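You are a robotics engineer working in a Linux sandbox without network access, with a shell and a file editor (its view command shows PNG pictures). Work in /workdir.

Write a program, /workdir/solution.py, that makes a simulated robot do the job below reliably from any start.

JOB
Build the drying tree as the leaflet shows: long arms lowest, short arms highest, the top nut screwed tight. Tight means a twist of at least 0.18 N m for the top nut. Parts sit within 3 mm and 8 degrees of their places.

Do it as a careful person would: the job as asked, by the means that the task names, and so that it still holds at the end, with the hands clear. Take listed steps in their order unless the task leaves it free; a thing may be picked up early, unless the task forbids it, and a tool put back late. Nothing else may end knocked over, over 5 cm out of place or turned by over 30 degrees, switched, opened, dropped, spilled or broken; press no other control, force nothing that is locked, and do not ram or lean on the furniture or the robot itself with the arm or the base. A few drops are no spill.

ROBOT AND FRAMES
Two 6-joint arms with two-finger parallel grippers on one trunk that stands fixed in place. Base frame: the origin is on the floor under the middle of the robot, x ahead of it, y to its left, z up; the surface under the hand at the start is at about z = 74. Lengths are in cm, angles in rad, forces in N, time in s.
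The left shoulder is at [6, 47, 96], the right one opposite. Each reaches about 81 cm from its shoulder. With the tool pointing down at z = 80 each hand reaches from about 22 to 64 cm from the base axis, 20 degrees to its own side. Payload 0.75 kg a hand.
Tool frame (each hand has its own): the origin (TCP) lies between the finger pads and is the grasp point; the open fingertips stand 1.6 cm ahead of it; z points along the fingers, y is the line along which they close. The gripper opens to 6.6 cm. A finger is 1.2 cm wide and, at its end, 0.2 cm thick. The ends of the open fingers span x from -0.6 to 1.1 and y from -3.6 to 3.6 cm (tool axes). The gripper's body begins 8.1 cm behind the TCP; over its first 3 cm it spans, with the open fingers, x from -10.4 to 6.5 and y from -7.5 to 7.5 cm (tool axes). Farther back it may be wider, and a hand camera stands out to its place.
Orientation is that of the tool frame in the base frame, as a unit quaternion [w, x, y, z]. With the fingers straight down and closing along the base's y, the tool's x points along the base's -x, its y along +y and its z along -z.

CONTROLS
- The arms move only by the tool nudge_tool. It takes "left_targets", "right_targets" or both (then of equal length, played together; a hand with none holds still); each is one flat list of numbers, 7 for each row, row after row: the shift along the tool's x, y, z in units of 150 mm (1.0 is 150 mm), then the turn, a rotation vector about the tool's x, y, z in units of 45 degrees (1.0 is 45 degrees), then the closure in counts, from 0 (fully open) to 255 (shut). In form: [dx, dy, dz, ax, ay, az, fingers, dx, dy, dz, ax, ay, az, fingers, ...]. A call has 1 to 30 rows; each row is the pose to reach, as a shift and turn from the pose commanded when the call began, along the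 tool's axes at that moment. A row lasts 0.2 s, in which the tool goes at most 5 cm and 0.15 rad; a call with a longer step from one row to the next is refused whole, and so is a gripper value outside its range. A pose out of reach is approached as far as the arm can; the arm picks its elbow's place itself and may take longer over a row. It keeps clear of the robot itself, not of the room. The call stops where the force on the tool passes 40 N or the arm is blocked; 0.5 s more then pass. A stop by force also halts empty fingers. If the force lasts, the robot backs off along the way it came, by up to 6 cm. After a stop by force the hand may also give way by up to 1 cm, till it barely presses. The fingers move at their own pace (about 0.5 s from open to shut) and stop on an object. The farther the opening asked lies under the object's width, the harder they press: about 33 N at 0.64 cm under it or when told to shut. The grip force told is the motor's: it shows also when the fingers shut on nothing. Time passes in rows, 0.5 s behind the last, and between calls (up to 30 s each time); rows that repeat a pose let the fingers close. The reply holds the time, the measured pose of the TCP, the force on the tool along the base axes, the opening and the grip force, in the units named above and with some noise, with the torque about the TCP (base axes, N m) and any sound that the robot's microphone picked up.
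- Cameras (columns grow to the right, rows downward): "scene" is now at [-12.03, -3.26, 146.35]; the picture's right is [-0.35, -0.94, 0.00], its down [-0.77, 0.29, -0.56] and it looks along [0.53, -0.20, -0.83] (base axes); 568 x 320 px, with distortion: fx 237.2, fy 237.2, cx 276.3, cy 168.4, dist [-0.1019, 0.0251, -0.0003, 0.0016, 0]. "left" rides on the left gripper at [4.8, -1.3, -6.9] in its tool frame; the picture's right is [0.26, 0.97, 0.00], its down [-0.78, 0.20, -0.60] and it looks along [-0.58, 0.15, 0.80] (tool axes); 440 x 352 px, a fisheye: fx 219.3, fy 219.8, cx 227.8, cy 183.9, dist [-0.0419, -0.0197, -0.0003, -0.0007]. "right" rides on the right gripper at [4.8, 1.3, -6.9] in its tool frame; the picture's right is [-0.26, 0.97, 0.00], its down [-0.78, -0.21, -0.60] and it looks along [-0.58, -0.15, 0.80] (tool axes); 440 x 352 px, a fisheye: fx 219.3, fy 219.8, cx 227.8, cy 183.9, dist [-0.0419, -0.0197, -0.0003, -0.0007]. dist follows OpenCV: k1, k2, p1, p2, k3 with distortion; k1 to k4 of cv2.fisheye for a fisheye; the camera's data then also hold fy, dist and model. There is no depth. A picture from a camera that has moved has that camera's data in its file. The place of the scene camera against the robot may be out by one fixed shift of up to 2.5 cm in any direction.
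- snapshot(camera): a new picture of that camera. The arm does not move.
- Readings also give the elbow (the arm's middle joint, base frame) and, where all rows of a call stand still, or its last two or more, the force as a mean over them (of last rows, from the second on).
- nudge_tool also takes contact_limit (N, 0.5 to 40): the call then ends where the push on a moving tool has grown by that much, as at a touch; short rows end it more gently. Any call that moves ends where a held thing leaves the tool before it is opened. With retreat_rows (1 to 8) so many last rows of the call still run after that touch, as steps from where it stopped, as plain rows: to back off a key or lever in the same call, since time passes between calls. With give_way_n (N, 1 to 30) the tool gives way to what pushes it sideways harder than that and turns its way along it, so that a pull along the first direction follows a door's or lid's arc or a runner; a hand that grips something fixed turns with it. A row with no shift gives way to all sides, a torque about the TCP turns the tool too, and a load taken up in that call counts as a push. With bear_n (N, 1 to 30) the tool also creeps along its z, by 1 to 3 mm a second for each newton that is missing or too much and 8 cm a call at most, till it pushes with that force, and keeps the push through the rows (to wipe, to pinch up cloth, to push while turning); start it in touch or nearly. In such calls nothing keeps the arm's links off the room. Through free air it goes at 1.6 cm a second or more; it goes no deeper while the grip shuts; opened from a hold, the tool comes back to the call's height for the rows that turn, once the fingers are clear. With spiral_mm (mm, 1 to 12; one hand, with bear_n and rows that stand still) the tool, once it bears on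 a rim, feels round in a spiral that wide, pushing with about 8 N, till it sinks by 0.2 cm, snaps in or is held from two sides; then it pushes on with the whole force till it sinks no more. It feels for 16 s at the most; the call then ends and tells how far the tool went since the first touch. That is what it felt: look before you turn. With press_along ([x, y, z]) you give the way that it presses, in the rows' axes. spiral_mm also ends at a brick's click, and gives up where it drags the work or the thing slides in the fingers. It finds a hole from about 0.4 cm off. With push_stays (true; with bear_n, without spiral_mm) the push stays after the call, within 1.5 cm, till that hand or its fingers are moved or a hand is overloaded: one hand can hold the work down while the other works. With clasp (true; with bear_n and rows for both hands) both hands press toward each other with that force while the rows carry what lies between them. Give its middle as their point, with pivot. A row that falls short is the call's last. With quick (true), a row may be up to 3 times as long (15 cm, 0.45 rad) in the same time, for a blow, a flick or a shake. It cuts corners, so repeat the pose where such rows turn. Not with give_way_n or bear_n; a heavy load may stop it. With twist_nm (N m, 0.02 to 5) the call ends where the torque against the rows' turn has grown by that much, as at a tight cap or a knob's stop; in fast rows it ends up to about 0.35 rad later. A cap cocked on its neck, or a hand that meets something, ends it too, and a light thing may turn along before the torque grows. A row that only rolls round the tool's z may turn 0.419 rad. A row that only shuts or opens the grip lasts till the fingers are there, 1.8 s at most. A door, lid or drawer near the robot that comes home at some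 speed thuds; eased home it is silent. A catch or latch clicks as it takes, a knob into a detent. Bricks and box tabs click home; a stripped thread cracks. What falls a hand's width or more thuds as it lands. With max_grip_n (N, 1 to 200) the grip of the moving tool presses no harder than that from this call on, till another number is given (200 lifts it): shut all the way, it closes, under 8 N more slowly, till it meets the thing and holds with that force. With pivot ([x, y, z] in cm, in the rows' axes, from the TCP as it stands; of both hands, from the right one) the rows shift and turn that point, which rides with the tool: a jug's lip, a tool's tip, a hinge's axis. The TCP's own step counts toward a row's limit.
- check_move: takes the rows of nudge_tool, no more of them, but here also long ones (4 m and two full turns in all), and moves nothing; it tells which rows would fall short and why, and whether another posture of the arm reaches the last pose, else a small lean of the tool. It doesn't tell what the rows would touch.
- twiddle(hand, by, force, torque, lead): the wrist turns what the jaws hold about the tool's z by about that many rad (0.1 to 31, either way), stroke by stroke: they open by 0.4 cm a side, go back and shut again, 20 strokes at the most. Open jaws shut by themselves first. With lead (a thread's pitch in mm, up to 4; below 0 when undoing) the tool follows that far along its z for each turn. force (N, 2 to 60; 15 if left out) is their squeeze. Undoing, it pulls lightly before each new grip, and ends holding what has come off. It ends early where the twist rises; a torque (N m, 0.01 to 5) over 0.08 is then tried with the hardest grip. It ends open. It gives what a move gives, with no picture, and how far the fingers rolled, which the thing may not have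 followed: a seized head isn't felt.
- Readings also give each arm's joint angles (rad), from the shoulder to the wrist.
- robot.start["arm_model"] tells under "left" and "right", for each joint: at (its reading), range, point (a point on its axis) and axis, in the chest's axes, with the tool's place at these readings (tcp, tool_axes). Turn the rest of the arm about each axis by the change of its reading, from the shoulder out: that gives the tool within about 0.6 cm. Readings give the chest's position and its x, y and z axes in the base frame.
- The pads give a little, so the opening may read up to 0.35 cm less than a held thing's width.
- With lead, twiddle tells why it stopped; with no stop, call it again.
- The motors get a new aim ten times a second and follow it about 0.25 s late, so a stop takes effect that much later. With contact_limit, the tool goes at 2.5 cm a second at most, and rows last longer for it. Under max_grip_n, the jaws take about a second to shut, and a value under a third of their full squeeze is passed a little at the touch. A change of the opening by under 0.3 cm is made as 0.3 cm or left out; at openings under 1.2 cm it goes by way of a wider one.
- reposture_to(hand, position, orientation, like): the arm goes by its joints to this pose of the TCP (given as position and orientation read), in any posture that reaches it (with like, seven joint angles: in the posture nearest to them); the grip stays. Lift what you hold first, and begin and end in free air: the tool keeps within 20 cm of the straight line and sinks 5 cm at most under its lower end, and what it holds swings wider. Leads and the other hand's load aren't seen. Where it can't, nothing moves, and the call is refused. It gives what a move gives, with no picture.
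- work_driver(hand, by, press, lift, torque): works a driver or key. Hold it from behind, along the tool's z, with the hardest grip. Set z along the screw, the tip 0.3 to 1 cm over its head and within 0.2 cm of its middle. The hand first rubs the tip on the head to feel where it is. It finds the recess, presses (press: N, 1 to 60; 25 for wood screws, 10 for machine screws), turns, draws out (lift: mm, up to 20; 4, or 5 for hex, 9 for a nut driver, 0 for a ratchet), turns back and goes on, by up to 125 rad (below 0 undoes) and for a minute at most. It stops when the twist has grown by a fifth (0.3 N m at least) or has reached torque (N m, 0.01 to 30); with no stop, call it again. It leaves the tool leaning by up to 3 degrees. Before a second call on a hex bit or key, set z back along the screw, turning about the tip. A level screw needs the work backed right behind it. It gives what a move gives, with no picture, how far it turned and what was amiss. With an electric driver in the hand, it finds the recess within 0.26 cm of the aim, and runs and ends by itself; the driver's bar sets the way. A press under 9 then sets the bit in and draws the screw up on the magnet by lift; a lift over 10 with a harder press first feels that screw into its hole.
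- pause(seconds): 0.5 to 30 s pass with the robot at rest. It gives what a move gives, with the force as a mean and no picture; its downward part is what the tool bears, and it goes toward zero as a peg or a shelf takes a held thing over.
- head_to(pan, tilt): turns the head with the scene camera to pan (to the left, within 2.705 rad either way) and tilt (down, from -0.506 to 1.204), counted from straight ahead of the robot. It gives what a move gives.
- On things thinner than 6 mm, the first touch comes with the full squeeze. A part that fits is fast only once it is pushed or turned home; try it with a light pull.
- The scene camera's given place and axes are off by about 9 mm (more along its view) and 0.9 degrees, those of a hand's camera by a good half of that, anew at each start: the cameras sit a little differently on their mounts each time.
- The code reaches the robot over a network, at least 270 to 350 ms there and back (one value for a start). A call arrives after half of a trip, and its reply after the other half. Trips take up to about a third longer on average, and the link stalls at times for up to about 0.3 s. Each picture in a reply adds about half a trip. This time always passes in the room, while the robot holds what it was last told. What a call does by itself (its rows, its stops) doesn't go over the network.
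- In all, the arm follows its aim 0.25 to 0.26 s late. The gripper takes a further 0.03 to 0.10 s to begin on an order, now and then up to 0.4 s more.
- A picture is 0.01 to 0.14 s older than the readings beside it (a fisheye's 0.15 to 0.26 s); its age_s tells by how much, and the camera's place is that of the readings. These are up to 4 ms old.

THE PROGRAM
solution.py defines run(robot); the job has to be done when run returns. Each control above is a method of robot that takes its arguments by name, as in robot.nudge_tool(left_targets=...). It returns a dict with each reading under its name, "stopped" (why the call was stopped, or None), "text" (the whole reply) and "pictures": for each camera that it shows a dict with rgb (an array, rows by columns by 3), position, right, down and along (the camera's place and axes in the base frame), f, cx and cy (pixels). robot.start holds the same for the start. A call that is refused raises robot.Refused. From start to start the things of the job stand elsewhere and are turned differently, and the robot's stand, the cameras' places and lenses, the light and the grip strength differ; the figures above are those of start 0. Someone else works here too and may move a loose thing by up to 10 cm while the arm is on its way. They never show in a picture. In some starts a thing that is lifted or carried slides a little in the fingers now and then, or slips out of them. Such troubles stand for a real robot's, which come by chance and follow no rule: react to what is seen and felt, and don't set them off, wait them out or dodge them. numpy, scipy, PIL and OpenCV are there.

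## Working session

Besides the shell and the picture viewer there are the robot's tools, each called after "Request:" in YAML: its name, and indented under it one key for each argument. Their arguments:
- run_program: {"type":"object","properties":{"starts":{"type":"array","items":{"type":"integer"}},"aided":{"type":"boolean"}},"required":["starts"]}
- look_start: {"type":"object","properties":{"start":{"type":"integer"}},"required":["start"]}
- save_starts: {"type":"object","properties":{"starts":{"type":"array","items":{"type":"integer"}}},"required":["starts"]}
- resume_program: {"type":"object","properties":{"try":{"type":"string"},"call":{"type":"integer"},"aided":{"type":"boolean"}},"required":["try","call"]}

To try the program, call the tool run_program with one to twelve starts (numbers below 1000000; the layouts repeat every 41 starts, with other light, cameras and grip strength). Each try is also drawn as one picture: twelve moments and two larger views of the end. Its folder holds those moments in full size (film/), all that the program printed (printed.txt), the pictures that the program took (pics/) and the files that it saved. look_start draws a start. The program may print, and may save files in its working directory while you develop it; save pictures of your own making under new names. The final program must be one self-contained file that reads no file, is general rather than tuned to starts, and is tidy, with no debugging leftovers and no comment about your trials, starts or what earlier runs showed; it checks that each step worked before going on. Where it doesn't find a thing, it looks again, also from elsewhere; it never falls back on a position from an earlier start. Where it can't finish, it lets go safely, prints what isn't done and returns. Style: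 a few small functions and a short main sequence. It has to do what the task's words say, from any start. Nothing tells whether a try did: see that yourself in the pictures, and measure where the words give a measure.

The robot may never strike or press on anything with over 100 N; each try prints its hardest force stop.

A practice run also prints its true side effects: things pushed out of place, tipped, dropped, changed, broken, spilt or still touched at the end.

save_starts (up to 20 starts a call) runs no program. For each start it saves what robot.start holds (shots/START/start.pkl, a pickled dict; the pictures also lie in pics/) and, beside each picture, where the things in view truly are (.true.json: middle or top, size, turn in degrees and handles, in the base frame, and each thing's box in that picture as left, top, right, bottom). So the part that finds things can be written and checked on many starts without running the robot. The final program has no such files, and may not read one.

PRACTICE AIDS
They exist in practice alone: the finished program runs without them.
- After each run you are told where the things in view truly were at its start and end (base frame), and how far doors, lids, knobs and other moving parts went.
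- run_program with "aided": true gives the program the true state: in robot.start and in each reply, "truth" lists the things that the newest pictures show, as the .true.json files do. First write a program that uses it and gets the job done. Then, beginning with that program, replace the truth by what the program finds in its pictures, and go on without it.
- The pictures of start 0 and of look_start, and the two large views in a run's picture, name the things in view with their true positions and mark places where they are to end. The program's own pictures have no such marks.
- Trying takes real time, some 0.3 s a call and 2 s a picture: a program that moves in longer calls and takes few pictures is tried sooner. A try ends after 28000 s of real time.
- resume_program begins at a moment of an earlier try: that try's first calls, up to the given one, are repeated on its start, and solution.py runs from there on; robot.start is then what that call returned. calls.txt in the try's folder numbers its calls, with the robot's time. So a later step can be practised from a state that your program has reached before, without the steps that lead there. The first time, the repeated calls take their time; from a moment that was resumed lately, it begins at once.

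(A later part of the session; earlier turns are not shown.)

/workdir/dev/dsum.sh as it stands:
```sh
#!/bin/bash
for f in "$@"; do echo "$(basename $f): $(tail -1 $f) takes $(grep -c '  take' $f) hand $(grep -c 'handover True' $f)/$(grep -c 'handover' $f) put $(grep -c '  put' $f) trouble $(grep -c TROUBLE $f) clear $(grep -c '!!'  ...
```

```bash
cd /workdir && cat dev/build.sh dev/drun.sh dev/job.py dev/trace.py && cat src/p9_main.py
```

```text
#!/bin/bash
# dev/build.sh            -> final solution ; dev/build.sh dev/x.py -> src + dev logger + scripts (their run() wins)
cd /workdir
if [ -z "$1" ]; then cat src/p*.py > solution.py; else cat src/p*.py dev/logbot.py "$@" > solution.py; fi
python3 -m py_compile solution.py && wc -l solution.py
#!/bin/bash
# dry runs of the named det files, two at a time
cd /workdir; export OMP_NUM_THREADS=1 OPENBLAS_NUM_THREADS=1; mkdir -p tmp/dry
printf '%s\n' "$@" | xargs -P2 -I{} sh -c 'timeout ${TO:-500} python3 dev/dry.py {} > tmp/dry/{} 2>&1'
for r in "$@"; do dev/dsum.sh tmp/dry/$r; done | sed -E 's/ from \[.*//' | cut -c1-150


# ---- dev only: the whole job with a trace file
OUT = open('trace.txt', 'w')
COUNT = Counter()
def _d(A, B):
    g = screw(inverse(A) @ B); return f'{g[:3].round(2)} {np.degrees(g[3:]).round(1)}'
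def _keep(**k): KEPT.update(k)
KEPT = {}
traced('refit', None, lambda o, *a, **k: _keep(share=o.share, views=len(a[1])))
def _sh(): return f'share {KEPT["share"]:.2f}/{KEPT["views"]}'
traced('find_near', lambda s, p, v, l: _keep(T=p.T), lambda o, s, p, v, l: _say(s, f'      near {p.kind} {_d(KEPT["T"], p.T)} {_sh()}'))
def _after_hold(o, s, h, v):
    g = gap(KEPT['hold'], h.hold); big = length(carry(inverse(KEPT['hold']), PAD) - carry(inverse(h.hold), PAD)) > .35 or length(g[3:]) > .08
    _say(s, f'      hold {"SLID " * bool(big)}{_sh()} pad {(carry(inverse(h.hold), PAD) - carry(inverse(KEPT["hold"]), PAD)).round(2)} turn {np.degrees(g[3:]).round(1)} w {h.width}')
traced('check_hold', lambda s, h, v: _keep(hold=h.hold), _after_hold)
traced('take', None, lambda o, s, h, p, g, l: _say(s, f'    taken pad off {(carry(inverse(h.hold), PAD) - carry(inverse(g.hold), PAD)).round(2)} turn {np.degrees(gap(g.hold, h.hold)[3:]).round(1)} w {h.width}'))
traced('line_up', lambda s, h, b, pl, m: _keep(base=b.T, stem=''), lambda o, s, h, b, pl, m: _say(s, f'    base moved {_d(KEPT["base"], b.T)} tilt {np.degrees(b.T[:2, 2]).round(1)} {KEPT["stem"]}'))
traced('measure_stem', None, lambda o, *a: _keep(stem=_sh()))
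def _at(h): return ','.join(f'{100 * v:.0f}' for v in screw(inverse(KEPT['mouth']) @ h.held.T)[:3])
traced('peck', None, lambda o, h, aim: (COUNT.update(['pecks']), KEPT['dips'].append(_at(h))))
traced('sinks', None, lambda o, h, m, l: KEPT['dips'].append('>' + _at(h)))
traced('thread', lambda h, m: _keep(pecks=COUNT['pecks'], mouth=m, dips=[]), lambda o, h, m: _say(h.robot.scene, f'    thread {o} pecks {COUNT["pecks"] - KEPT["pecks"]} {" ".join(KEPT["dips"])}'))
traced('slide', None, lambda o, h, g, *a: a or _say(h.robot.scene, f'    slid {_d(g, h.tool @ h.hold)} F {h.force}'))
traced('height_left', None, lambda o, s, p, b, pl, v: _say(s, f'    height left {o[0]:.2f} share {o[1]:.2f} views {len(v)}'))
traced('tighten', None, lambda o, h: _say(h.robot.scene, f'    tighten {o} twist {h.twist:.2f} w {h.width}'))
traced('stroke', lambda h: _keep(r=h.rolled, P=h.tool @ pose(PAD)), lambda o, h: _say(h.robot.scene, f'    stroke {o} {KEPT["r"]:.2f}>{h.rolled:.2f} w {h.width} moved {gap(KEPT["P"], h.tool @ pose(PAD))[:3]} room {h.room(h.q):.2f} {(h.reply["stopped"] or "")[30:80]}'))
traced('find_on_tree', None, lambda o, s, k: _say(s, f'  on tree? {len(s.tree)}'))
traced('recover', lambda s, t: (COUNT.update(['troubles']), mark(s)))
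traced('look_again', None, lambda o, s, *a: _say(s, f'  looked again, missing {dict(missing(s.parts))}'))
traced('build', None, lambda o, s: s.robot.save())
traced('find_tree', lambda s, v: _keep(T=s.tree[0].T), lambda o, s, v: _say(s, f'  tree moved {_d(KEPT["T"], s.tree[0].T)} {_sh()}'))
LAST, PATIENCE = 22, 6
class Enough(Exception): pass
_recover = recover
def recover(s, t):
    if COUNT['troubles'] >= PATIENCE: _say(s, f'GIVING UP at {t}'); raise Enough(f'too many troubles, the last: {t}')
    _recover(s, t)
def job(scene):
    try:
        if not scene.parts: survey(scene); _say(scene, f'surveyed, missing {dict(missing(scene.parts))}')
        while len(scene.tree) < LAST and not scene.tight: build(scene)
    except Enough as t: return print(t)
    except Trouble as t: _say(scene, f'FAILED {t}'); print('FAILED', t)
    finally: print(len(scene.tree), 'parts, tight', scene.tight, dict(COUNT))
    withdraw(scene)
def run(robot): guarded(Scene(LogRobot(robot)), job)


# ---- dev only: step trace
OUT = sys.stdout
def _tilt(T): return round(float(np.degrees(np.arccos(np.clip(-T[2, 2], -1, 1)))))
def _name(p): return f'{p.kind}@{p.middle[0]:.0f},{p.middle[1]:.0f},{p.middle[2]:.0f}' + ('' if p.T[2, 2] > .95 else f'(up {p.T[2, 2]:.1f})')
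def _say(scene, text):
    r = scene.robot; print(f'[{r.n}|{getattr(r, "clock", 0):.0f}s|{time.process_time():.0f}c] {text}', flush=True, file=OUT)
def traced(name, before=None, after=None):
    fn = globals()[name]
    def wrapper(*a, **k):
        if before: before(*a, **k)
        out = fn(*a, **k)
        if after: after(out, *a, **k)
        return out
    globals()[name] = wrapper
traced('take', lambda s, h, p, g, l: _say(s, f'  take {_name(p)} {h.side} tilt {_tilt(p.T @ inverse(g.hold))} w{g.width} {"fit" if g.fits else "-"} at {carry(inverse(g.hold), PAD).round(1)}'))
traced('set_down', lambda s, h: setattr(s, 'putting', h.held), lambda o, s, h: _say(s, f'  put {_name(s.putting)}'))
traced('hand_over', None, lambda o, s, h, w: _say(s, f'  handover {o}'))
traced('choose_site', None, lambda o, s, f: _say(s, f'  site {screw(o)[[0, 1, 5]]} from {screw(f.T)[[0, 1, 5]]}'))
traced('drag', None, lambda o, s, f, g: _say(s, f'  dragged to {screw(f.T)[[0, 1, 5]]} goal {screw(g)[[0, 1, 5]]}'))
traced('recover', lambda s, t: _say(s, f'TROUBLE {type(t).__name__}: {t}  <{" ".join(f.name for f in traceback.extract_tb(t.__traceback__) if f.name != "wrapper")}>'))
traced('line_up', None, lambda o, s, h, b, pl, m: _say(s, f'  lined up {h.side} tilt {_tilt(h.tool)} room {h.room(h.q):.2f}'))
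traced('add_part', lambda s, k: (mark(s), _say(s, f'{len(s.tree) + 1} {k}')))
traced('screw_down', lambda s: (mark(s), _say(s, '22 screw')))
traced('place_foot', lambda s: (mark(s), _say(s, '1 foot')))


# ------------------------------------------------------------------ the job

def place_foot(scene):
    foot = next((part for part in scene.parts if part.kind == "foot"), None)
    if foot is None:
        raise Trouble("no foot has been found")
    site = choose_site(scene, foot)
    way = way_to(foot, site)
    scene.planned = completed([Part("foot", site)]) + way
    clear_away(scene, lambda: on_the_way(scene, way))
    for _ in range(10):
        miss = off_site(foot, site)
        drag(scene, foot, nudged(foot.T, foot.T[:3, 3], miss / np.ceil(length(miss) / 8)))
        miss = off_site(foot, site)
        if length(miss[:2]) < 0.9 and abs(miss[5]) < 0.19:
            return scene.tree.append(foot)
    raise Trouble("the foot does not come to its site")


def add_part(scene, kind):
    """Makes room for the next part, fetches it and fits it."""
    scene.planned = completed(scene.tree)
    stage = scene.planned[:ORDER.index(kind) + 4 if "arm" in kind else len(scene.tree) + 1]
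    clear_away(scene, lambda: shut_in(scene, [part for part in scene.loose if part.kind != kind], stage))
    for attempt in range(6):
        if attempt % 2 == 0 and scene.holder:
            set_down(scene, scene.holder)
        hand = fetch(scene, kind)
        part, (base, places) = hand.held, next_places(scene, kind)
        place = fitting(scene, hand, kind, (base, places), hand.grip, hand.hold, SLACK)[1]
        if put_on(scene, hand, base, place):
            part.T = base.T @ place
            return scene.tree.append(part)
    raise Trouble(f"the {kind} does not go onto the {base.kind}")


def find_on_tree(scene, kind):
    """Looks whether a missing part of the next kind sits in its place after all."""
    base, places = seating(scene.tree, kind)
    hand, spots = scene.nearest_hand(base), np.array([carry(base.T @ place, 0.5 * UP) for place in places])
    for view in look_over(scene, hand, spots, 1, facing(scene, hand, spots, (14, 20), (0.4, 1.2))):
        views = stem_views(scene, hand, spots[0] - 0.5 * UP, view)
        measure_stem(scene, hand, base, places[0], views)
        for place in places[:4]:
            part = Part(kind, base.T @ place)
            height, share = height_left(scene, part, base, place, views)
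            if share > 0.5:
                scene.parts.append(part)
                return scene.tree.extend([part] if height < 0.3 else [])


def recover(scene, trouble):
    """Empties the hands and looks at how things stand now; a part that fell, was lost twice or was left on the tree is sought anew."""
    if isinstance(trouble, Lost):
        scene.tries[trouble.part, Lost] += 1 + isinstance(trouble, Dropped)
    for part in scene.loose:
        if scene.tries[part, Lost] > 1 or Bulk(scene.tree).distance(part.T[None, :3, 3]) < 1.5:
            scene.parts.remove(part)
    while scene.holder:
        set_down(scene, scene.holder)
    look_again(scene, trouble.part.middle if isinstance(trouble, Lost) else None)
    if 0 < len(scene.tree) < len(ORDER) and ORDER[len(scene.tree)] in missing(scene.parts):
        find_on_tree(scene, ORDER[len(scene.tree)])
    if len(scene.tree) == 1:  # the bare foot may have left its site
        scene.tree.clear()


def build(scene):
    """The leaflet's next step, tried again after each trouble."""
    trouble = None
    for _ in range(8):
        try:
            if trouble:
                recover(scene, trouble)
            if not scene.tree:
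                place_foot(scene)
            return add_part(scene, ORDER[len(scene.tree)]) if len(scene.tree) < len(ORDER) else screw_down(scene)
        except Trouble as new:
            trouble = new
    raise trouble


def withdraw(scene):
    """Puts down what the hands hold and takes them clear."""
    for hand in scene.hands:
        with suppress(Trouble):
            if hand.held:
                set_down(scene, hand)
        with suppress(Trouble):
            hand.held = None
            hand.jaws(OPEN)
            park(scene, hand)


def run(robot):
    scene = Scene(robot)
    try:
        survey(scene)
        while not scene.tight:
            build(scene)
    except Trouble as trouble:
        print(f"Not finished: {trouble}. Still to do: {', '.join([*ORDER[len(scene.tree):], 'tightening the nut'])}.")
    withdraw(scene)
```

```bash
cd /workdir && cp -r src tmp/src_040 && dev/build.sh dev/trace.py dev/job.py && for n in 89 90 91 92 120 121 84 85 99 83; do cp runs/039_start$n/det.pkl tmp/det_039_start$n.pkl; done; free -m; TO=280 timeout 560 dev/drun.sh 039_start120 039_start121 039_start84 039_start83
```

```text
2305 solution.py
               total        used        free      shared  buff/cache   available
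Mem:            3984         385        3394          13         454        3599
Swap:              0           0           0
039_start120: [1203|2796s|107c] DONE takes 33 hand 8/8 put 2 trouble 0 clear 0 left 5 site [31.12 -7.87  0.61]
039_start121: [789|1767s|80c] FAILED takes 26 hand 8/8 put 1 trouble 7 clear 0 left 3 site [31.12 -7.87 -0.18]
[789|1767s|75c] TROUBLE NoWay: no hand can get at the hub  <build add_part fetch lift>
[789|1767s|76c] TROUBLE NoWay: no hand can get at the hub  <build add_part fetch lift>
039_start84: [1361|3101s|154c] DONE takes 40 hand 13/13 put 5 trouble 0 clear 0 left 0 site [ 37.83 -17.35   1.14]
039_start83: [1044|2455s|70c] DONE takes 28 hand 6/6 put 0 trouble 0 clear 0 left 5 site [31.12 -7.87 -0.18]
```

```bash
cd /workdir && cat tmp/dry/039_start121 | cut -c1-160 | tail -70; cat dev/dry.py; cat src/p8c_planning.py
```

```text
[272|589s|31c]   take long arm@51,-8,93(up 0.9) right tilt 20 w1.2 fit at [0.5 0.  0.8]
[291|628s|32c]   handover True
[300|645s|32c]   lined up right tilt 11 room 0.76
[306|670s|32c] 7 long arm
[306|670s|33c]   take long arm@40,-29,77 right tilt 2 w1.2 fit at [0.5 0.  0.8]
[334|723s|34c]   lined up right tilt 0 room 0.30
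[340|747s|34c] 8 long arm
[343|759s|35c]   take long arm@41,22,77 left tilt 1 w1.2 - at [14.8  0.   0.8]
[363|795s|40c]   take long arm@40,4,86(up 0.4) right tilt 26 w1.2 - at [ 3.  -0.2  0.6]
[382|835s|41c]   handover True
[388|849s|42c]   take long arm@40,-3,96(up -1.0) left tilt 11 w1.2 - at [14.8 -0.   0.4]
[407|889s|43c]   handover True
[411|898s|45c]   take long arm@51,-3,99(up 0.3) right tilt 50 w1.2 fit at [0.5 0.  0.8]
[430|937s|45c]   handover True
[439|953s|46c]   lined up right tilt 20 room 0.34
[445|978s|46c] 9 post
[445|978s|46c]   take post@68,-19,80 right tilt 34 w1.2 fit at [-0.   0.   9.5]
[471|1026s|48c]   lined up right tilt 35 room 0.44
[477|1051s|48c] 10 hub
[477|1051s|48c]   take hub@62,-12,75 right tilt 22 w5.9 fit at [0.  0.  1.2]
[507|1117s|50c]   lined up right tilt 24 room 0.39
[513|1143s|50c] 11 medium arm
[515|1150s|51c]   take medium arm@40,29,77 left tilt 24 w1.2 fit at [0.5 0.  0.8]
[540|1194s|52c]   lined up left tilt 24 room 0.57
[546|1219s|52c] 12 medium arm
[546|1219s|52c]   take medium arm@40,33,77 left tilt 24 w1.2 fit at [0.5 0.  0.8]
[576|1277s|54c]   lined up left tilt 24 room 0.25
[582|1302s|54c] 13 medium arm
[585|1313s|55c]   take medium arm@47,-57,75(up 0.0) right tilt 0 w1.2 - at [11.8  0.2  0.6]
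[604|1347s|57c]   take medium arm@43,9,102(up -0.9) left tilt 12 w1.2 - at [ 8.5 -0.   0.4]
[624|1389s|58c]   handover True
[629|1401s|61c]   take medium arm@42,11,88(up 0.5) right tilt 41 w1.2 fit at [0.5 0.  0.9]
[652|1448s|61c]   handover True
[663|1469s|62c]   lined up right tilt 21 room 0.81
[669|1494s|62c] 14 medium arm
[669|1494s|63c]   take medium arm@57,-49,75(up 0.0) right tilt 0 w1.2 - at [5.5 0.3 0.6]
[693|1542s|66c]   take medium arm@41,-2,112(up -0.1) left tilt 35 w1.2 - at [11.8 -0.2  0.6]
[711|1579s|67c]   handover True
[716|1593s|70c]   take medium arm@40,2,101(up 0.6) right tilt 47 w1.2 fit at [0.5 0.  0.8]
[737|1640s|71c]   handover True
[749|1666s|72c]   lined up right tilt 10 room 0.31
[755|1691s|72c] 15 top post
[755|1691s|73c]   take top post@70,-28,79 right tilt 34 w1.2 fit at [-0.  0.  9.]
[783|1742s|74c]   lined up right tilt 35 room 0.62
[789|1767s|74c] 16 hub
[789|1767s|75c] TROUBLE NoWay: no hand can get at the hub  <build add_part fetch lift>
[789|1767s|75c] 16 hub
[789|1767s|76c] TROUBLE NoWay: no hand can get at the hub  <build add_part fetch lift>
[789|1767s|76c] 16 hub
[789|1767s|76c] TROUBLE NoWay: no hand can get at the hub  <build add_part fetch lift>
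[789|1767s|76c] 16 hub
[789|1767s|77c] TROUBLE NoWay: no hand can get at the hub  <build add_part fetch lift>
[789|1767s|77c] 16 hub
[789|1767s|78c] TROUBLE NoWay: no hand can get at the hub  <build add_part fetch lift>
[789|1767s|78c] 16 hub
[789|1767s|78c] TROUBLE NoWay: no hand can get at the hub  <build add_part fetch lift>
[789|1767s|78c] 16 hub
[789|1767s|79c] TROUBLE NoWay: no hand can get at the hub  <build add_part fetch lift>
[789|1767s|79c] 16 hub
Traceback (most recent call last):
  File "<string>", line 13, in wrapper
  File "/workdir/src/p9_main.py", line 30, in add_part
    hand = fetch(scene, kind)
  File "/workdir/src/p8c_planning.py", line 204, in fetch
    lift(scene, liftings(scene, shut_in(scene, parts, scene.planned), work) or liftings(scene, parts, work), parts)
    ~~~~^^^^^^^^^^^^^^^^^^^^^^^^^^^^^^^^^^^^^^^^^^^^^^^^^^^^^^^^^^^^^^^^^^^^^^^^^^^^^^^^^^^^^^^^^^^^^^^^^^^^^^^^^^^
  File "/workdir/src/p8c_planning.py", line 125, in lift
    raise NoWay(f"no hand can get at the {parts[0].kind}")
NoWay: no hand can get at the hub
[789|1767s|80c] FAILED
exec(open('/workdir/dev/lib.py').read())
import traceback
from scipy.spatial.transform import Rotation as Rot
exec(open('/workdir/dev/trace.py').read())
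class Fake:
    class Refused(Exception): pass
    def __init__(s,run):
        s.start=Stub(run).start; s.r=dict(s.start); s.n=0; s.clock=0; s.T={}; s.floor={'left':0,'right':0}; s.states={}
        for h in ('left','right'):
            w,*v=unit(np.array(s.start[h+'_orientation'],float)); s.T[h]=pose(s.start[h+'_position'],unit(np.array(v))*2*np.arctan2(length(v),w))
    def nudge_tool(s,**k):
        s.n+=1
        for h in ('left','right'):
            if h+'_targets' in k:
                R=np.reshape(k[h+'_targets'],(-1,7)); assert len(R)<=30,len(R); s.clock+=len(R)*.2+1; P=[np.eye(4)]+[unscrew(r[:6]*np.repeat([15,np.pi/4],3)) for r in R]
                for a,b in zip(P,P[1:]):
                    g=gap(a,b)
                    if length(g[:3])>5 or length(g[3:])>(.419 if length(g[:3])<.01 else .15): raise s.Refused(str(g))
                hand=s.scene.hands[h=='right']; q=joints_for(h,tool_at(h,hand.read+hand.lead)@P[-1]); d=q-hand.read; q=hand.read+d-d.clip(-FRICTION,FRICTION)
                s.T[h]=tool_at(h,q); s.r[h+'_position']=s.T[h][:3,3]; s.r[h+'_orientation']=np.roll(Rot.from_matrix(s.T[h][:3,:3]).as_quat(),1); s.r[h+'_grip_width']=max(s.floor[h],6.6*(1-R[-1,6]/255))
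        s.r['stopped']=None; return dict(s.r)
    def snapshot(s,camera):
        s.n+=1; s.clock+=.6; h=s.scene.hands[camera=='right']; T=tool_at(camera,h.read)@h.stated_mount
        return {'pictures':{camera:{**s.start['pictures'][camera],'position':T[:3,3],'right':T[:3,0],'down':T[:3,1],'along':T[:3,2]}}}
find_near=lambda *a:None; check_hold=lambda *a:True; fit=lambda *a:None; support=lambda *a:(100,100,50); mark=lambda *a:None
look_again=measure_stem=lambda *a:None
def height_left(scene,part,*a): return 0,1
_stroke=stroke
def stroke(hand): _stroke(hand); return False
def tighten(hand): return True
def slide(hand,goal): hand.glide(goal,hand.hold)
def thread(hand,mouth): hand.glide(mouth,hand.hold); hand.robot.clock+=15; return True
traced('take',lambda s,h,p,g,l:s.robot.floor.__setitem__(h.side,g.width-.1))
_follow=Hand.follow
def follow(h,path,**k):
    sp=Space(h.robot.scene,h); q0=h.q; c=[sp.clearance(q) for q in np.linspace(q0,path[-1],25)]
    if min(c[1:])<min(0.0,c[0]-.1): print('   !! clearance',np.round(c[0],2),np.round(min(c),2),np.round(c[-1],2),traceback.extract_stack()[-3].name)
    _follow(h,path,**k)
Hand.follow=follow
_route=Space.route
def why(sp,q):
    balls=sp.hand.balls(q,sp.width); load=layer(0.1,carry(tool_at(sp.hand.side,q),sp.load)); B=np.r_[balls[:-3],load]; g=sp.gaps(B); k=g.argmin()
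    outer,own=np.r_[balls[:-14],load],np.r_[balls[-9:],BASES]; it=(cdist(outer[:,:3],own[:,:3])-own[:,3]-outer[:,3:]).min()
    return f'q {q} tool {tool_at(sp.hand.side,q)[:3,3]} gap {g[k]:.2f} ball {k}/{len(balls)} {B[k]} bulk {(sp.bulk.distance(B[:,:3])-B[:,3]).min():.2f} other {(cdist(B[:,:3],sp.other[:,:3])-sp.other[:,3]-B[:,3:]).min():.2f} self {it:.2f}'
def route(sp,goal,margin):
    try: return _route(sp,goal,margin)
    except NoWay:
        for q in (sp.hand.q,goal): print('      ',why(sp,q),'out',len(sp.way_out(q,margin,True)))
        pickle.dump((state_of(sp.scene),sp.hand.side,goal,margin),open(f'/workdir/tmp/fail_{RUN}.pkl','wb'))
        if STOP: sys.exit()
        raise
Space.route=route
import os; STOP=os.environ.get('STOP')
def scene_of(run):
    P,H,V,things=pickle.load(open(f'/workdir/tmp/det_{run}.pkl','rb')); sc=Scene(Fake(run.rstrip('d'))); sc.robot.scene=sc; sc.parts=[Part(*p) for p in P]; sc.things=things
    for h,d in zip(sc.hands,H): h.offset,h.mount,h.white,h.vivid=d
    return sc
def dry(run):
    global RUN; run,*span=run.split(':'); RUN=run; sc=scene_of(run); print('=====',run)
    if span:
        foot=[p for p in sc.parts if p.kind=='foot'][0]
        for q in completed([Part('foot',choose_site(sc,foot))])[:int(span[0])-1]:
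            p=min((p for p in sc.loose if p.kind==q.kind),key=lambda p:(p.fallen,p.middle[0])); p.T=q.T; sc.tree.append(p)
        for h in sc.hands: q=joints_for(h.side,MIRROR[h.side]@looking((32,-60,100),-0.4)@MIRROR[h.side]); _follow(h,[q])
    try:
        while not sc.tight and not (span and len(sc.tree)>=int(span[-1])): build(sc)
        withdraw(sc); _say(sc,'DONE')
    except Exception: traceback.print_exc(limit=-4,file=sys.stdout); _say(sc,'FAILED')
    return sc
if __name__=='__main__':
    for run in sys.argv[1:]: dry(run)


# ------------------------------------------------------------------ planning the tree and the room for it

HANDOVER, HOPELESS = 2.0, 9.0  # the strain of passing a part on, and of having to put it down again
SLACK = 0.35  # how much of the planned margins a part's true seat in the jaws may use up


def seating(tree, kind):
    """The part of a tree that the next one of a kind goes onto, and the places on it that are still free."""
    base = [part for part in tree if part.kind in (["hub"] if "arm" in kind else ["foot", "post", "top post"])][-1]
    return base, [place for place in places_on(base, kind)
                  if all(length(gap(part.T, base.T @ place)[:3]) > 1 for part in tree if part.kind == kind)]


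def completed(tree):
    """The tree as it will be."""
    tree = list(tree)
    for kind in ORDER[len(tree):]:
        base, places = seating(tree, kind)
        tree.append(Part(kind, base.T @ places[0]))
    return tree


def handy(hand, part, foot):
    """Whether a hand is near enough to the foot to fit a part; an arm it can always pass on."""
    return "arm" in part.kind or length((foot.T[:3, 3] - hand.shoulder)[:2]) < {"nut": 49, "dish": 69}.get(part.kind, 62)


def lifting_room(scene, part):
    """For some ways to lift a part straight up if no other lay about: the hand, and the balls that it passes through."""
    if getattr(part, "lifted_from", None) is not part.T:
        ways, part.lifted_from, part.rooms = pickings(scene.imagined(without=scene.loose), part), part.T, []
        for hand in scene.hands:
            own = [grip for _, its_hand, grip in ways if its_hand is hand]
            for grip in own[:6] + own[6::len(own) // 18 + 1]:
                T = part.T @ inverse(grip.hold)
                tools = [backed(T, 4.5), *(raised(T, height) for height in (0, 4, 8, 12))]
                balls = [hand.balls(joints_for(hand.side, tool), min(grip.width + SPARE, OPEN)) for tool in tools]
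                part.rooms.append((hand, np.vstack([np.r_[some[:-14:2], some[-14:-3]] for some in balls])))
    return part.rooms


def shut_in(scene, parts, tree):
    """Those of some parts that a tree would keep from being lifted straight up by a hand that can use them."""
    bulk = Bulk(tree)

    def free(part):
        rising = np.vstack([part.skin[::2] + height * UP for height in np.arange(0, 16, 1.5)])
        return bulk.distance(rising).min() > 0.7 and any(
            handy(hand, part, tree[0]) and (bulk.distance(room[:, :3]) - room[:, 3]).min() > 1.1 for hand, room in part.rooms)

    return [part for part in parts if lifting_room(scene, part) and not free(part)]


def next_places(scene, kind):
    """The base for the next part of a kind, and those places on it that shut in the fewest of its fellows."""
    built = scene.planned[:ORDER.index(kind, len(scene.tree))]
    base, places = seating(built, kind)
    if "arm" in kind and base in scene.tree:
        fellows = [part for part in scene.loose if part.kind == kind]
        harm = [len(shut_in(scene, fellows, built + [Part(kind, base.T @ place)])) for place in places]
        places = [place for place, count in zip(places, harm) if count == min(harm)]
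    return base, places


def fitting(scene, hand, kind, seat, grip, hold, slack=0.0):
    """The strain of fitting a part that is held so on a seat (a base and places), and the easiest of those places."""
    base, places = seat
    goals = [base.T @ place for place in places]
    total, k = placing(Space(scene, hand, [hand.fellow.held], NOTHING), grip, hold, goals, mouths_of(base, kind)[0], slack)
    return (total if grip.fits else np.inf), places[k]


def fitting_grips(scene, kind):
    """For each hand the grips with which it can fit the next part of a kind, easiest first, with their strain."""
    seat, found = next_places(scene, kind), {}
    for hand in scene.hands:
        strains = [(grip, fitting(scene, hand, kind, seat, grip, grip.hold)[0]) for grip in grips(kind) if grip.fits]
        found[hand] = dict(sorted((pair for pair in strains if pair[1] < np.inf), key=lambda pair: pair[1]))
    return found


def rating(scene, kind):
    """A function that tells how much work is left once a hand has a part of this kind in some grip."""
    usable = fitting_grips(scene, kind)

    @cache
    def ranking(hand, passes):
        return sorted((grip for grip in grips(kind) if work(hand, grip, passes) < HOPELESS), key=lambda grip: work(hand, grip, passes))

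    @cache
    def work(hand, grip, passes=2 * ("arm" in kind)):
        if grip in usable[hand] or not passes:
            leaning = max(0.72 + grip.hold[2, 2], 0) + 0.6 * (not grip.stands)  # it is easiest to stand up from above
            return usable[hand].get(grip, HOPELESS + 8 * leaning)
        return next((HANDOVER + work(hand.fellow, taken, passes - 1) for taken in ranking(hand.fellow, passes - 1)
                     if room_between(hand, grip.hold, grip.width, taken) > 1.3), HOPELESS)

    return work


# ------------------------------------------------------------------ moving loose parts

def covered(scene, part):
    rising = np.vstack([part.skin + height * UP for height in np.arange(0.7, 4, 0.7)])
    return Bulk([other for other in scene.parts if other is not part]).distance(rising).min() < -0.2


def liftings(scene, parts, work=lambda hand, grip: 0):
    """The ways to lift one of some parts, best first; a way that has been tried counts as worse."""
    ways = [(total + work(hand, grip) + scene.tries[part, hand, grip] + 0.5 * scene.tries[part, hand], hand, part, grip)
            for part in parts if not covered(scene, part) for total, hand, grip in pickings(scene, part)]
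    return sorted(ways, key=lambda way: way[0])


def lift(scene, ways, parts):
    """Picks a part up in the best of some ways; if there is none, picks up what is in the way of the parts."""
    if not ways:
        others = [part for part in scene.loose if part.kind != "foot" and part not in parts]
        near = sorted(others, key=lambda part: Bulk(parts).distance(part.skin).min())[:5]
        groups = [[part] for part in near] + [near[:count] for count in range(2, 6)]
        ways = next(filter(None, (liftings(scene.imagined(without=group), parts) and liftings(scene, group) for group in groups)), [])
    if not ways:
        raise NoWay(f"no hand can get at the {parts[0].kind}")
    _, hand, part, grip = ways[0]
    take_from_table(scene, hand, part, grip)
    hand.glide(raised(hand.tool, 3.5), speed=0.8)


def free_spots(scene, hand, margin):
    """Places for the held part that the hand reaches, clear of all things and of the planned tree: (strain, part there)."""
    kind, chance, space = hand.held.kind, scene.chance, Space(scene, hand, other=NOTHING)
    empty, planned, ways = space.fitted(hand.width + SPARE), Bulk(scene.planned), rests(kind)
    for _ in range(8000):
        yaw, roll = chance.uniform(-np.pi, np.pi, 2) * [1, "arm" not in kind]
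        part = Part(kind, pose(chance.uniform((26, -58, 0), (64, 58, 0)), yaw * UP) @ ways[chance.integers(len(ways))] @ spin(2, roll))
        T, skin = part.T @ inverse(hand.hold), part.skin
        if T[2, 2] < 0 and hand.room(joints_for(hand.side, T)) > 0.08 and skin[:, 0].min() > 25 and abs(skin[:, 1]).max() < 59:
            room = min(space.bulk.distance(skin).min(), planned.distance(skin).min(), space.gaps(layer(0, skin), table=False).min())
            if room > margin and (total := strain(empty, (T, backed(T, 3.5), raised(T, 3)), (0.05, 0.7, 0.7))) < np.inf:
                yield total + 0.25 * max(7 - room, 0) + 0.01 * length(part.middle - hand.held.middle) + 5 * part.fallen, part


def hindrance(scene, part):
    """How much a part would be in the way of lifting the loose ones; one that it shuts in altogether counts as 1."""
    bulk, near = Bulk([part]), [other for other in scene.loose if other.kind != "foot" and length(other.middle - part.middle) < 28]
    return sum(np.mean([(bulk.distance(room[:, :3]) - room[:, 3]).min() < 1.1 for _, room in other.rooms]) ** 2
               for other in near if lifting_room(scene, other))


def best_spot(scene, hand):
    """Where the held part is out of the way and easy to fetch when its turn comes, or else easy for the other hand to move on."""
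    kind, work = hand.held.kind, rating(scene, hand.held.kind)
    stage = scene.planned[:len(ORDER) - 1 - ORDER[::-1].index(kind)]
    now, then = scene.imagined(without=[hand.held]), scene.imagined(stage[len(scene.tree):], [hand.held])

    def fetching(part):
        later = not shut_in(then, [part], stage)
        return 5 * (not later) + min([way[0] for way in liftings(then if later else now, [part], work)], default=20)

    for margin in (2, 0.7):
        if spots := sorted(itertools.islice(free_spots(scene, hand, margin), 200), key=lambda spot: spot[0]):
            across = sorted(spots, key=lambda spot: spot[0] + 0.2 * length(spot[1].middle - hand.fellow.shoulder))
            spots = sorted(spots[:60], key=lambda spot: spot[0] + 4 * hindrance(scene, spot[1]))
            outside = itertools.islice((spot for spot in spots if not shut_in(then, [spot[1]], stage)), 10)
            return min([*outside, *across[:8]], key=lambda spot: spot[0] + 4 * hindrance(scene, spot[1]) + fetching(spot[1]))[1].T
    raise NoWay(f"there is no room to put the {kind} down")


def set_down(scene, hand):
    """Puts the held part on the table."""
    part = hand.held
    park(scene, hand.fellow)
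    check_hold(scene, hand, [scene.look(hand)])
    goal = raised(best_spot(scene, hand), 0.05)
    travel(scene, hand, joints_for(hand.side, raised(goal, 3) @ inverse(hand.hold)))
    check_hold(scene, hand, [scene.look(hand)])
    hand.glide(raised(goal, 0.6), hand.hold)
    hand.settle(goal, hand.hold)
    let_go(hand, SPARE)
    part.T = raised(goal, -0.05)


def clear_away(scene, in_the_way):
    """Sets parts aside for as long as a function names some that are in the way; none is moved more than thrice."""
    while parts := [part for part in in_the_way() if scene.tries[part] < 3]:
        ways = sorted(liftings(scene, parts), key=lambda way: not handy(way[1], way[2], scene.planned[0]))
        scene.tries.update([ways[0][2]] if ways else parts)
        with suppress(NoWay):
            lift(scene, ways, parts)
        if scene.holder:
            set_down(scene, scene.holder)


def fetch(scene, kind):
    """Gets a part of this kind into a hand that can fit it; those that the tree would shut in come first."""
    for _ in range(10):
        hand = scene.holder
        if hand is None:
            parts, work = [part for part in scene.loose if part.kind == kind], rating(scene, kind)
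            if not parts:
                raise Trouble(f"no {kind} has been found")
            lift(scene, liftings(scene, shut_in(scene, parts, scene.planned), work) or liftings(scene, parts, work), parts)
        elif hand.held.kind != kind:
            set_down(scene, hand)
        elif fitting(scene, hand, kind, next_places(scene, kind), hand.grip, hand.hold, SLACK)[0] < np.inf:
            return hand
        elif not ("arm" in kind and hand_over(scene, hand, partial(rating(scene, kind), hand.fellow))):
            set_down(scene, hand)
    raise Trouble(f"the {kind} cannot be taken so that it can be fitted")


# ------------------------------------------------------------------ the foot's site

REACH = 46.5  # how far from its shoulder a hand can turn the nut on the finished tree


def off_site(foot, site):
    """The shift and the turn that take the foot to a site; an eighth of a turn more or less serves as well."""
    x, y, *_, turn = gap(foot.T, site)
    return np.array([x, y, 0, 0, 0, (turn + np.pi / 8) % (np.pi / 4) - np.pi / 8])


def way_to(foot, site):
    """The foot at some points of the straight way to a site."""
    way = off_site(foot, site)
    return [Part("foot", nudged(foot.T, foot.T[:3, 3], way * share)) for share in np.linspace(1, 0, int(length(way[:2]) / 3) + 1, False)]


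def on_the_way(scene, way):
    """The loose parts that the foot, or the hand on it, would meet on a way."""
    bulk = Bulk(way)
    return [part for part in scene.loose
            if part.kind != "foot" and bulk.distance(part.skin).min() < (2 if "post" in part.kind else 0.8)]


def choose_site(scene, foot):
    """Where the foot is to stand: within a hand's reach for the nut, no arm pointing at its shoulder, little to clear away."""
    sites, space = [], Space(scene.imagined(without=scene.parts), scene.hands[0], other=NOTHING)
    for hand, far, bearing in itertools.product(scene.hands, (REACH, REACH - 1.5, REACH - 3), np.arange(0.3, 1.1, 0.025)):
        bearing *= MIRROR[hand.side][1, 1]
        place = hand.shoulder[:2] + far * spin(2, bearing)[:2, 0]
        for yaw in bearing + np.array([1, 3]) * np.pi / 8:
            turn = (yaw - screw(foot.T)[5] + np.pi / 4) % (np.pi / 2) - np.pi / 4
            site = pose((*place, TABLE), (screw(foot.T)[5] + turn) * UP)
            way = way_to(foot, site)
            if place[0] > 30.5 and space.gaps(np.array([(*part.T[:2, 3], TABLE + 1, 8) for part in way]), table=False).min() > 0.5:
                sites.append((0.04 * length(place - foot.T[:2, 3]) + 0.7 * abs(turn)
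                              + 0.12 * length(place - hand.fellow.shoulder[:2]) + 2 * (hand.side == "left"), site))
    best = (np.inf, None)
    for cost, site in sorted(sites, key=lambda pair: pair[0]):
        if cost < best[0]:
            tree, others = completed([Part("foot", site)]), [part for part in scene.loose if part.kind not in ("foot", "dish")]
            early = [part for part in others if part.kind == "long arm"]
            moved = {*on_the_way(scene, way_to(foot, site)), *shut_in(scene, early, tree[:4]),
                     *shut_in(scene, [part for part in others if part not in early], tree)}
            best = min(best, (cost + sum(3 if "arm" in part.kind and part.T[2, 2] > 0.9 else 1 for part in moved), site),
                       key=lambda pair: pair[0])
    if best[1] is None:
        raise NoWay("the foot cannot be slid to within reach")
    return best[1]


def drag(scene, foot, goal):
    """Slides the foot, which is too heavy to carry, by its collar; the jaws close along the way that it goes."""
    way, ways = gap(foot.T, goal), []
    for total, hand, grip in pickings(scene, foot):
        start, end = foot.T @ inverse(grip.hold), goal @ inverse(grip.hold)
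        total += strain(Space(scene, hand, [foot], NOTHING).fitted(grip.width + SPARE), (end, backed(end, 3.5)), (0.05, 0.7))
        if total < np.inf and abs(joints_for(hand.side, start) - joints_for(hand.side, end)).max() < 1.5:
            ways.append((total + 3 * abs(start[:3, 0] @ unit(way[:3])) + 0.3 * scene.tries[foot, hand, grip], hand, grip))
    if not ways:
        raise NoWay("no hand can slide the foot")
    _, hand, grip = min(ways, key=lambda way: way[0])
    take_from_table(scene, hand, foot, grip)
    start, pull = foot.T, 4 * UP + 3 * unit(way[:3])
    way = gap(start, goal) * [1, 1, 1, 1, 1, 1.6]  # the pads slip on the collar as they turn it
    for share in [*np.linspace(0, 1, int(max(length(way[:3]) / 1.3, abs(way[5]) / 0.1)) + 2)[1:], 1, 1, 1]:
        to = nudged(start, start[:3, 3], way * share)
        aim = joints_for(hand.side, to @ inverse(hand.hold))
        aim += FRICTION * np.sign(aim - hand.q) + hand.effort(pull, hand.hold)
        hand.play(np.linspace(hand.q + hand.lead, aim, 6)[1:], pressing=True)
        miss = gap(foot.T, to)[:3] * [1, 1, 0]
        pull = (pull + miss).clip(-16, 16)
        if share == 1 and length(miss) < 0.4:
            break
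    let_go(hand, SPARE)
    foot.T = pose((*foot.T[:2, 3], TABLE), screw(foot.T)[5] * UP)
    examine(scene, hand, foot, leeway((0.6, 0.6, 0.2), (0.005, 0.005, 0.3)))
```

```bash
cd /workdir && cat src/p8a_grips.py; ls runs/039_start121; cat runs/039_start121/printed.txt | head -40
```

```text
# ------------------------------------------------------------------ ways to hold a part

SPARE = 1.6  # how much wider than a part the jaws open to take it

# For each round part: height of the pads, width there, directions, and whether it is fitted by this seat.
SEATS = {"foot": [(2.2, 2.6, 16, True)], "dish": [(1.3, 3.6, 16, True)], "hub": [(1.15, 5.9, 8, True)],
         "post": [(9.5, 1.2, 4, True), (2.0, 2.6, 24, False), (6.0, 2.6, 24, False)],
         "top post": [(8.95, 1.2, 4, True), (2.0, 2.6, 24, False), (6.0, 2.6, 24, False)],
         "nut": [(2.55, 3.3, 16, False), (0.9, 2.3, 16, False)]}


class Grip:
    """A part's pose in the tool's frame, its width there, and whether it can be fitted, or stood upright, when held so."""

    def __init__(self, hold, width, fits):
        balls = gripper_balls(width + SPARE)
        self.hold, self.width, self.fits = hold, width, fits
        self.stands = (carry(inverse(hold), balls[:, :3])[:, 2] - balls[:, 3]).min() > 0.1


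def seats(kind):
    """Where the pads may lie: a frame along whose y they close, the width, the tool's tilts, and if it is for fitting."""
    slight, every = np.arange(-4, 5) * 0.2, np.arange(-15, 17) * np.pi / 16
    if "arm" in kind:
        long = SHAPES[kind].high[0, 0]
        yield pose((0.5, 0, 0.85)), 1.2, slight, True
        for along, roll, flip in itertools.product((3, 5.5, long - 6.5, long - 3.2), range(4), (0, np.pi)):
            yield pose((along, 0, 0.6)) @ spin(0, roll * np.pi / 2) @ pose((0, 0, 0.25), (0, 0, flip)), 1.2, slight, False
    for height, width, count, fits in SEATS.get(kind, ()):
        for frame in (pose((0, 0, height), (0, 0, 2 * np.pi * k / count)) for k in range(count)):
            for tilt in every:  # a post's body is taken with the very tips, which keeps them off the table
                yield frame @ pose((0.3 * np.sign(tilt) * ("post" in kind and not fits), 0, 0)), width, [tilt], fits
            if kind == "hub":  # by its near end, for a longer reach
                yield frame @ pose((-0.9, 0, 0.1)), width, [-0.8, -0.95], False
            if kind == "nut" and width > 3:  # to be screwed on, it must be held from straight above
                yield frame, width, [0], True


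@cache
def grips(kind):
    found = []
    for frame, width, tilts, fits in seats(kind):
        gripper = gripper_balls(width)
        gripper = np.r_[gripper, gripper * [1, -1, 1, 1]][np.tile(gripper[:, 2] < 0, 2)]
        for tilt in tilts:
            hold = inverse(frame @ DOWN @ spin(1, tilt) @ pose(-PAD))
            if (Bulk([Part(kind, hold)]).distance(gripper[:, :3]) - gripper[:, 3]).min() > -0.15:
                found.append(Grip(hold, width, fits and abs(tilt) < 0.81))
    return found


def backed(T, far):
    """A tool pose drawn back along its fingers."""
    return T @ pose((0, 0, -far))


def strain(space, poses, margins, room=0.0):
    """How awkward it is to be at some tool poses in turn: leaning, near a joint's limit or near things."""
    total = 0.0
    for T, margin in zip(poses, margins):
        q = joints_for(space.hand.side, T)
        if space.hand.room(q) < room or (spare := space.clearance(q) - margin) < 0:
            return np.inf
        total += 2 * max(0.25 - space.hand.room(q), 0) + 0.15 * max(1 - spare, 0)
    return total + 2 * (1 + poses[0][2, 2])


def pickings(scene, part):
    """The ways to pick a part up, easiest first: (strain, hand, grip)."""
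    ways, lying = [], part.surfaced
    for hand in scene.hands:
        space = Space(scene, hand, [part], NOTHING)
        for grip in grips(part.kind):
            T = lying @ inverse(grip.hold)
            if T[2, 2] < -0.5:
                poses = T, backed(T, 4.5), raised(T, 3)
                ways.append((strain(space.fitted(grip.width + SPARE), poses, (0.03, 0.7, 0.3)), hand, grip))
    return sorted((way for way in ways if way[0] < np.inf), key=lambda way: way[0])


def placing(space, grip, hold, goals, mouth, slack):
    """The strain of fitting a part that is held so, and the index of the goal at which it is least."""
    tools, margins = [goal @ inverse(hold) for goal in goals], np.array([0.05, 0.3, 0.8]) - slack
    return min((strain(space.fitted(grip.width + 1), (T, backed(T, 3), raised(T, mouth + 1.5)), margins, 0.08 - slack / 7), k)
               for k, T in enumerate(tools))


def room_between(hand, hold, width, taken):
    """How far a hand's gripper is from the other's, when that takes the same part with a grip."""
    own = gripper_balls(width + 1) @ MIRROR[hand.side]
    its = gripper_balls(min(taken.width + SPARE, OPEN)) @ MIRROR[hand.side] * [1, -1, 1, 1]
    return (cdist(carry(inverse(hold), own[:, :3]), carry(inverse(taken.hold), its[:, :3])) - own[:, 3:] - its[:, 3]).min()


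def meetings(scene, giver, wanted):
    """Handovers to some grips of the other hand, over the table's middle: (strain, the giver's posture, grip). Low ones are easier."""
    taker, part, chance = giver.fellow, giver.held, scene.chance
    giving, leaving, taking = Space(scene, giver, other=NOTHING), Space(scene, giver), Space(scene, taker, [part])
    for _ in range(20000):
        place, grip = chance.uniform((30, -32, 82), (58, 32, 124)), wanted[chance.integers(len(wanted))]
        T = looking(place, chance.uniform(-np.pi, np.pi), *chance.normal(0, 0.55, 2)) @ pose(-carry(grip.hold, part.shape.middle))
        G = T @ grip.hold @ inverse(giver.hold)
        if taker.room(its := joints_for(taker.side, T)) > 0.12 and giver.room(q := joints_for(giver.side, G)) > 0.12 and giving.clearance(q) > 3:
            taking.other, leaving.other = giver.balls(q), taker.balls(its, grip.width)
            total = strain(taking.fitted(grip.width + SPARE), (T, backed(T, 4.5)), (0.6, 1.0))
            if total < np.inf and leaving.fitted(giver.width + SPARE).clearance(joints_for(giver.side, backed(G, 4))) > 1:
                yield total + 0.04 * place[2] - 0.03 * min(giving.clearance(q), 8), q, grip
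calls.txt
det.pkl
film
film.png
log.pkl
pics
printed.txt
solution.py
start.pkl
states.pkl
[89] surveyed 21 {} pics 38
[89] end; real 384 s, cpu 61 s, 302 MB
```

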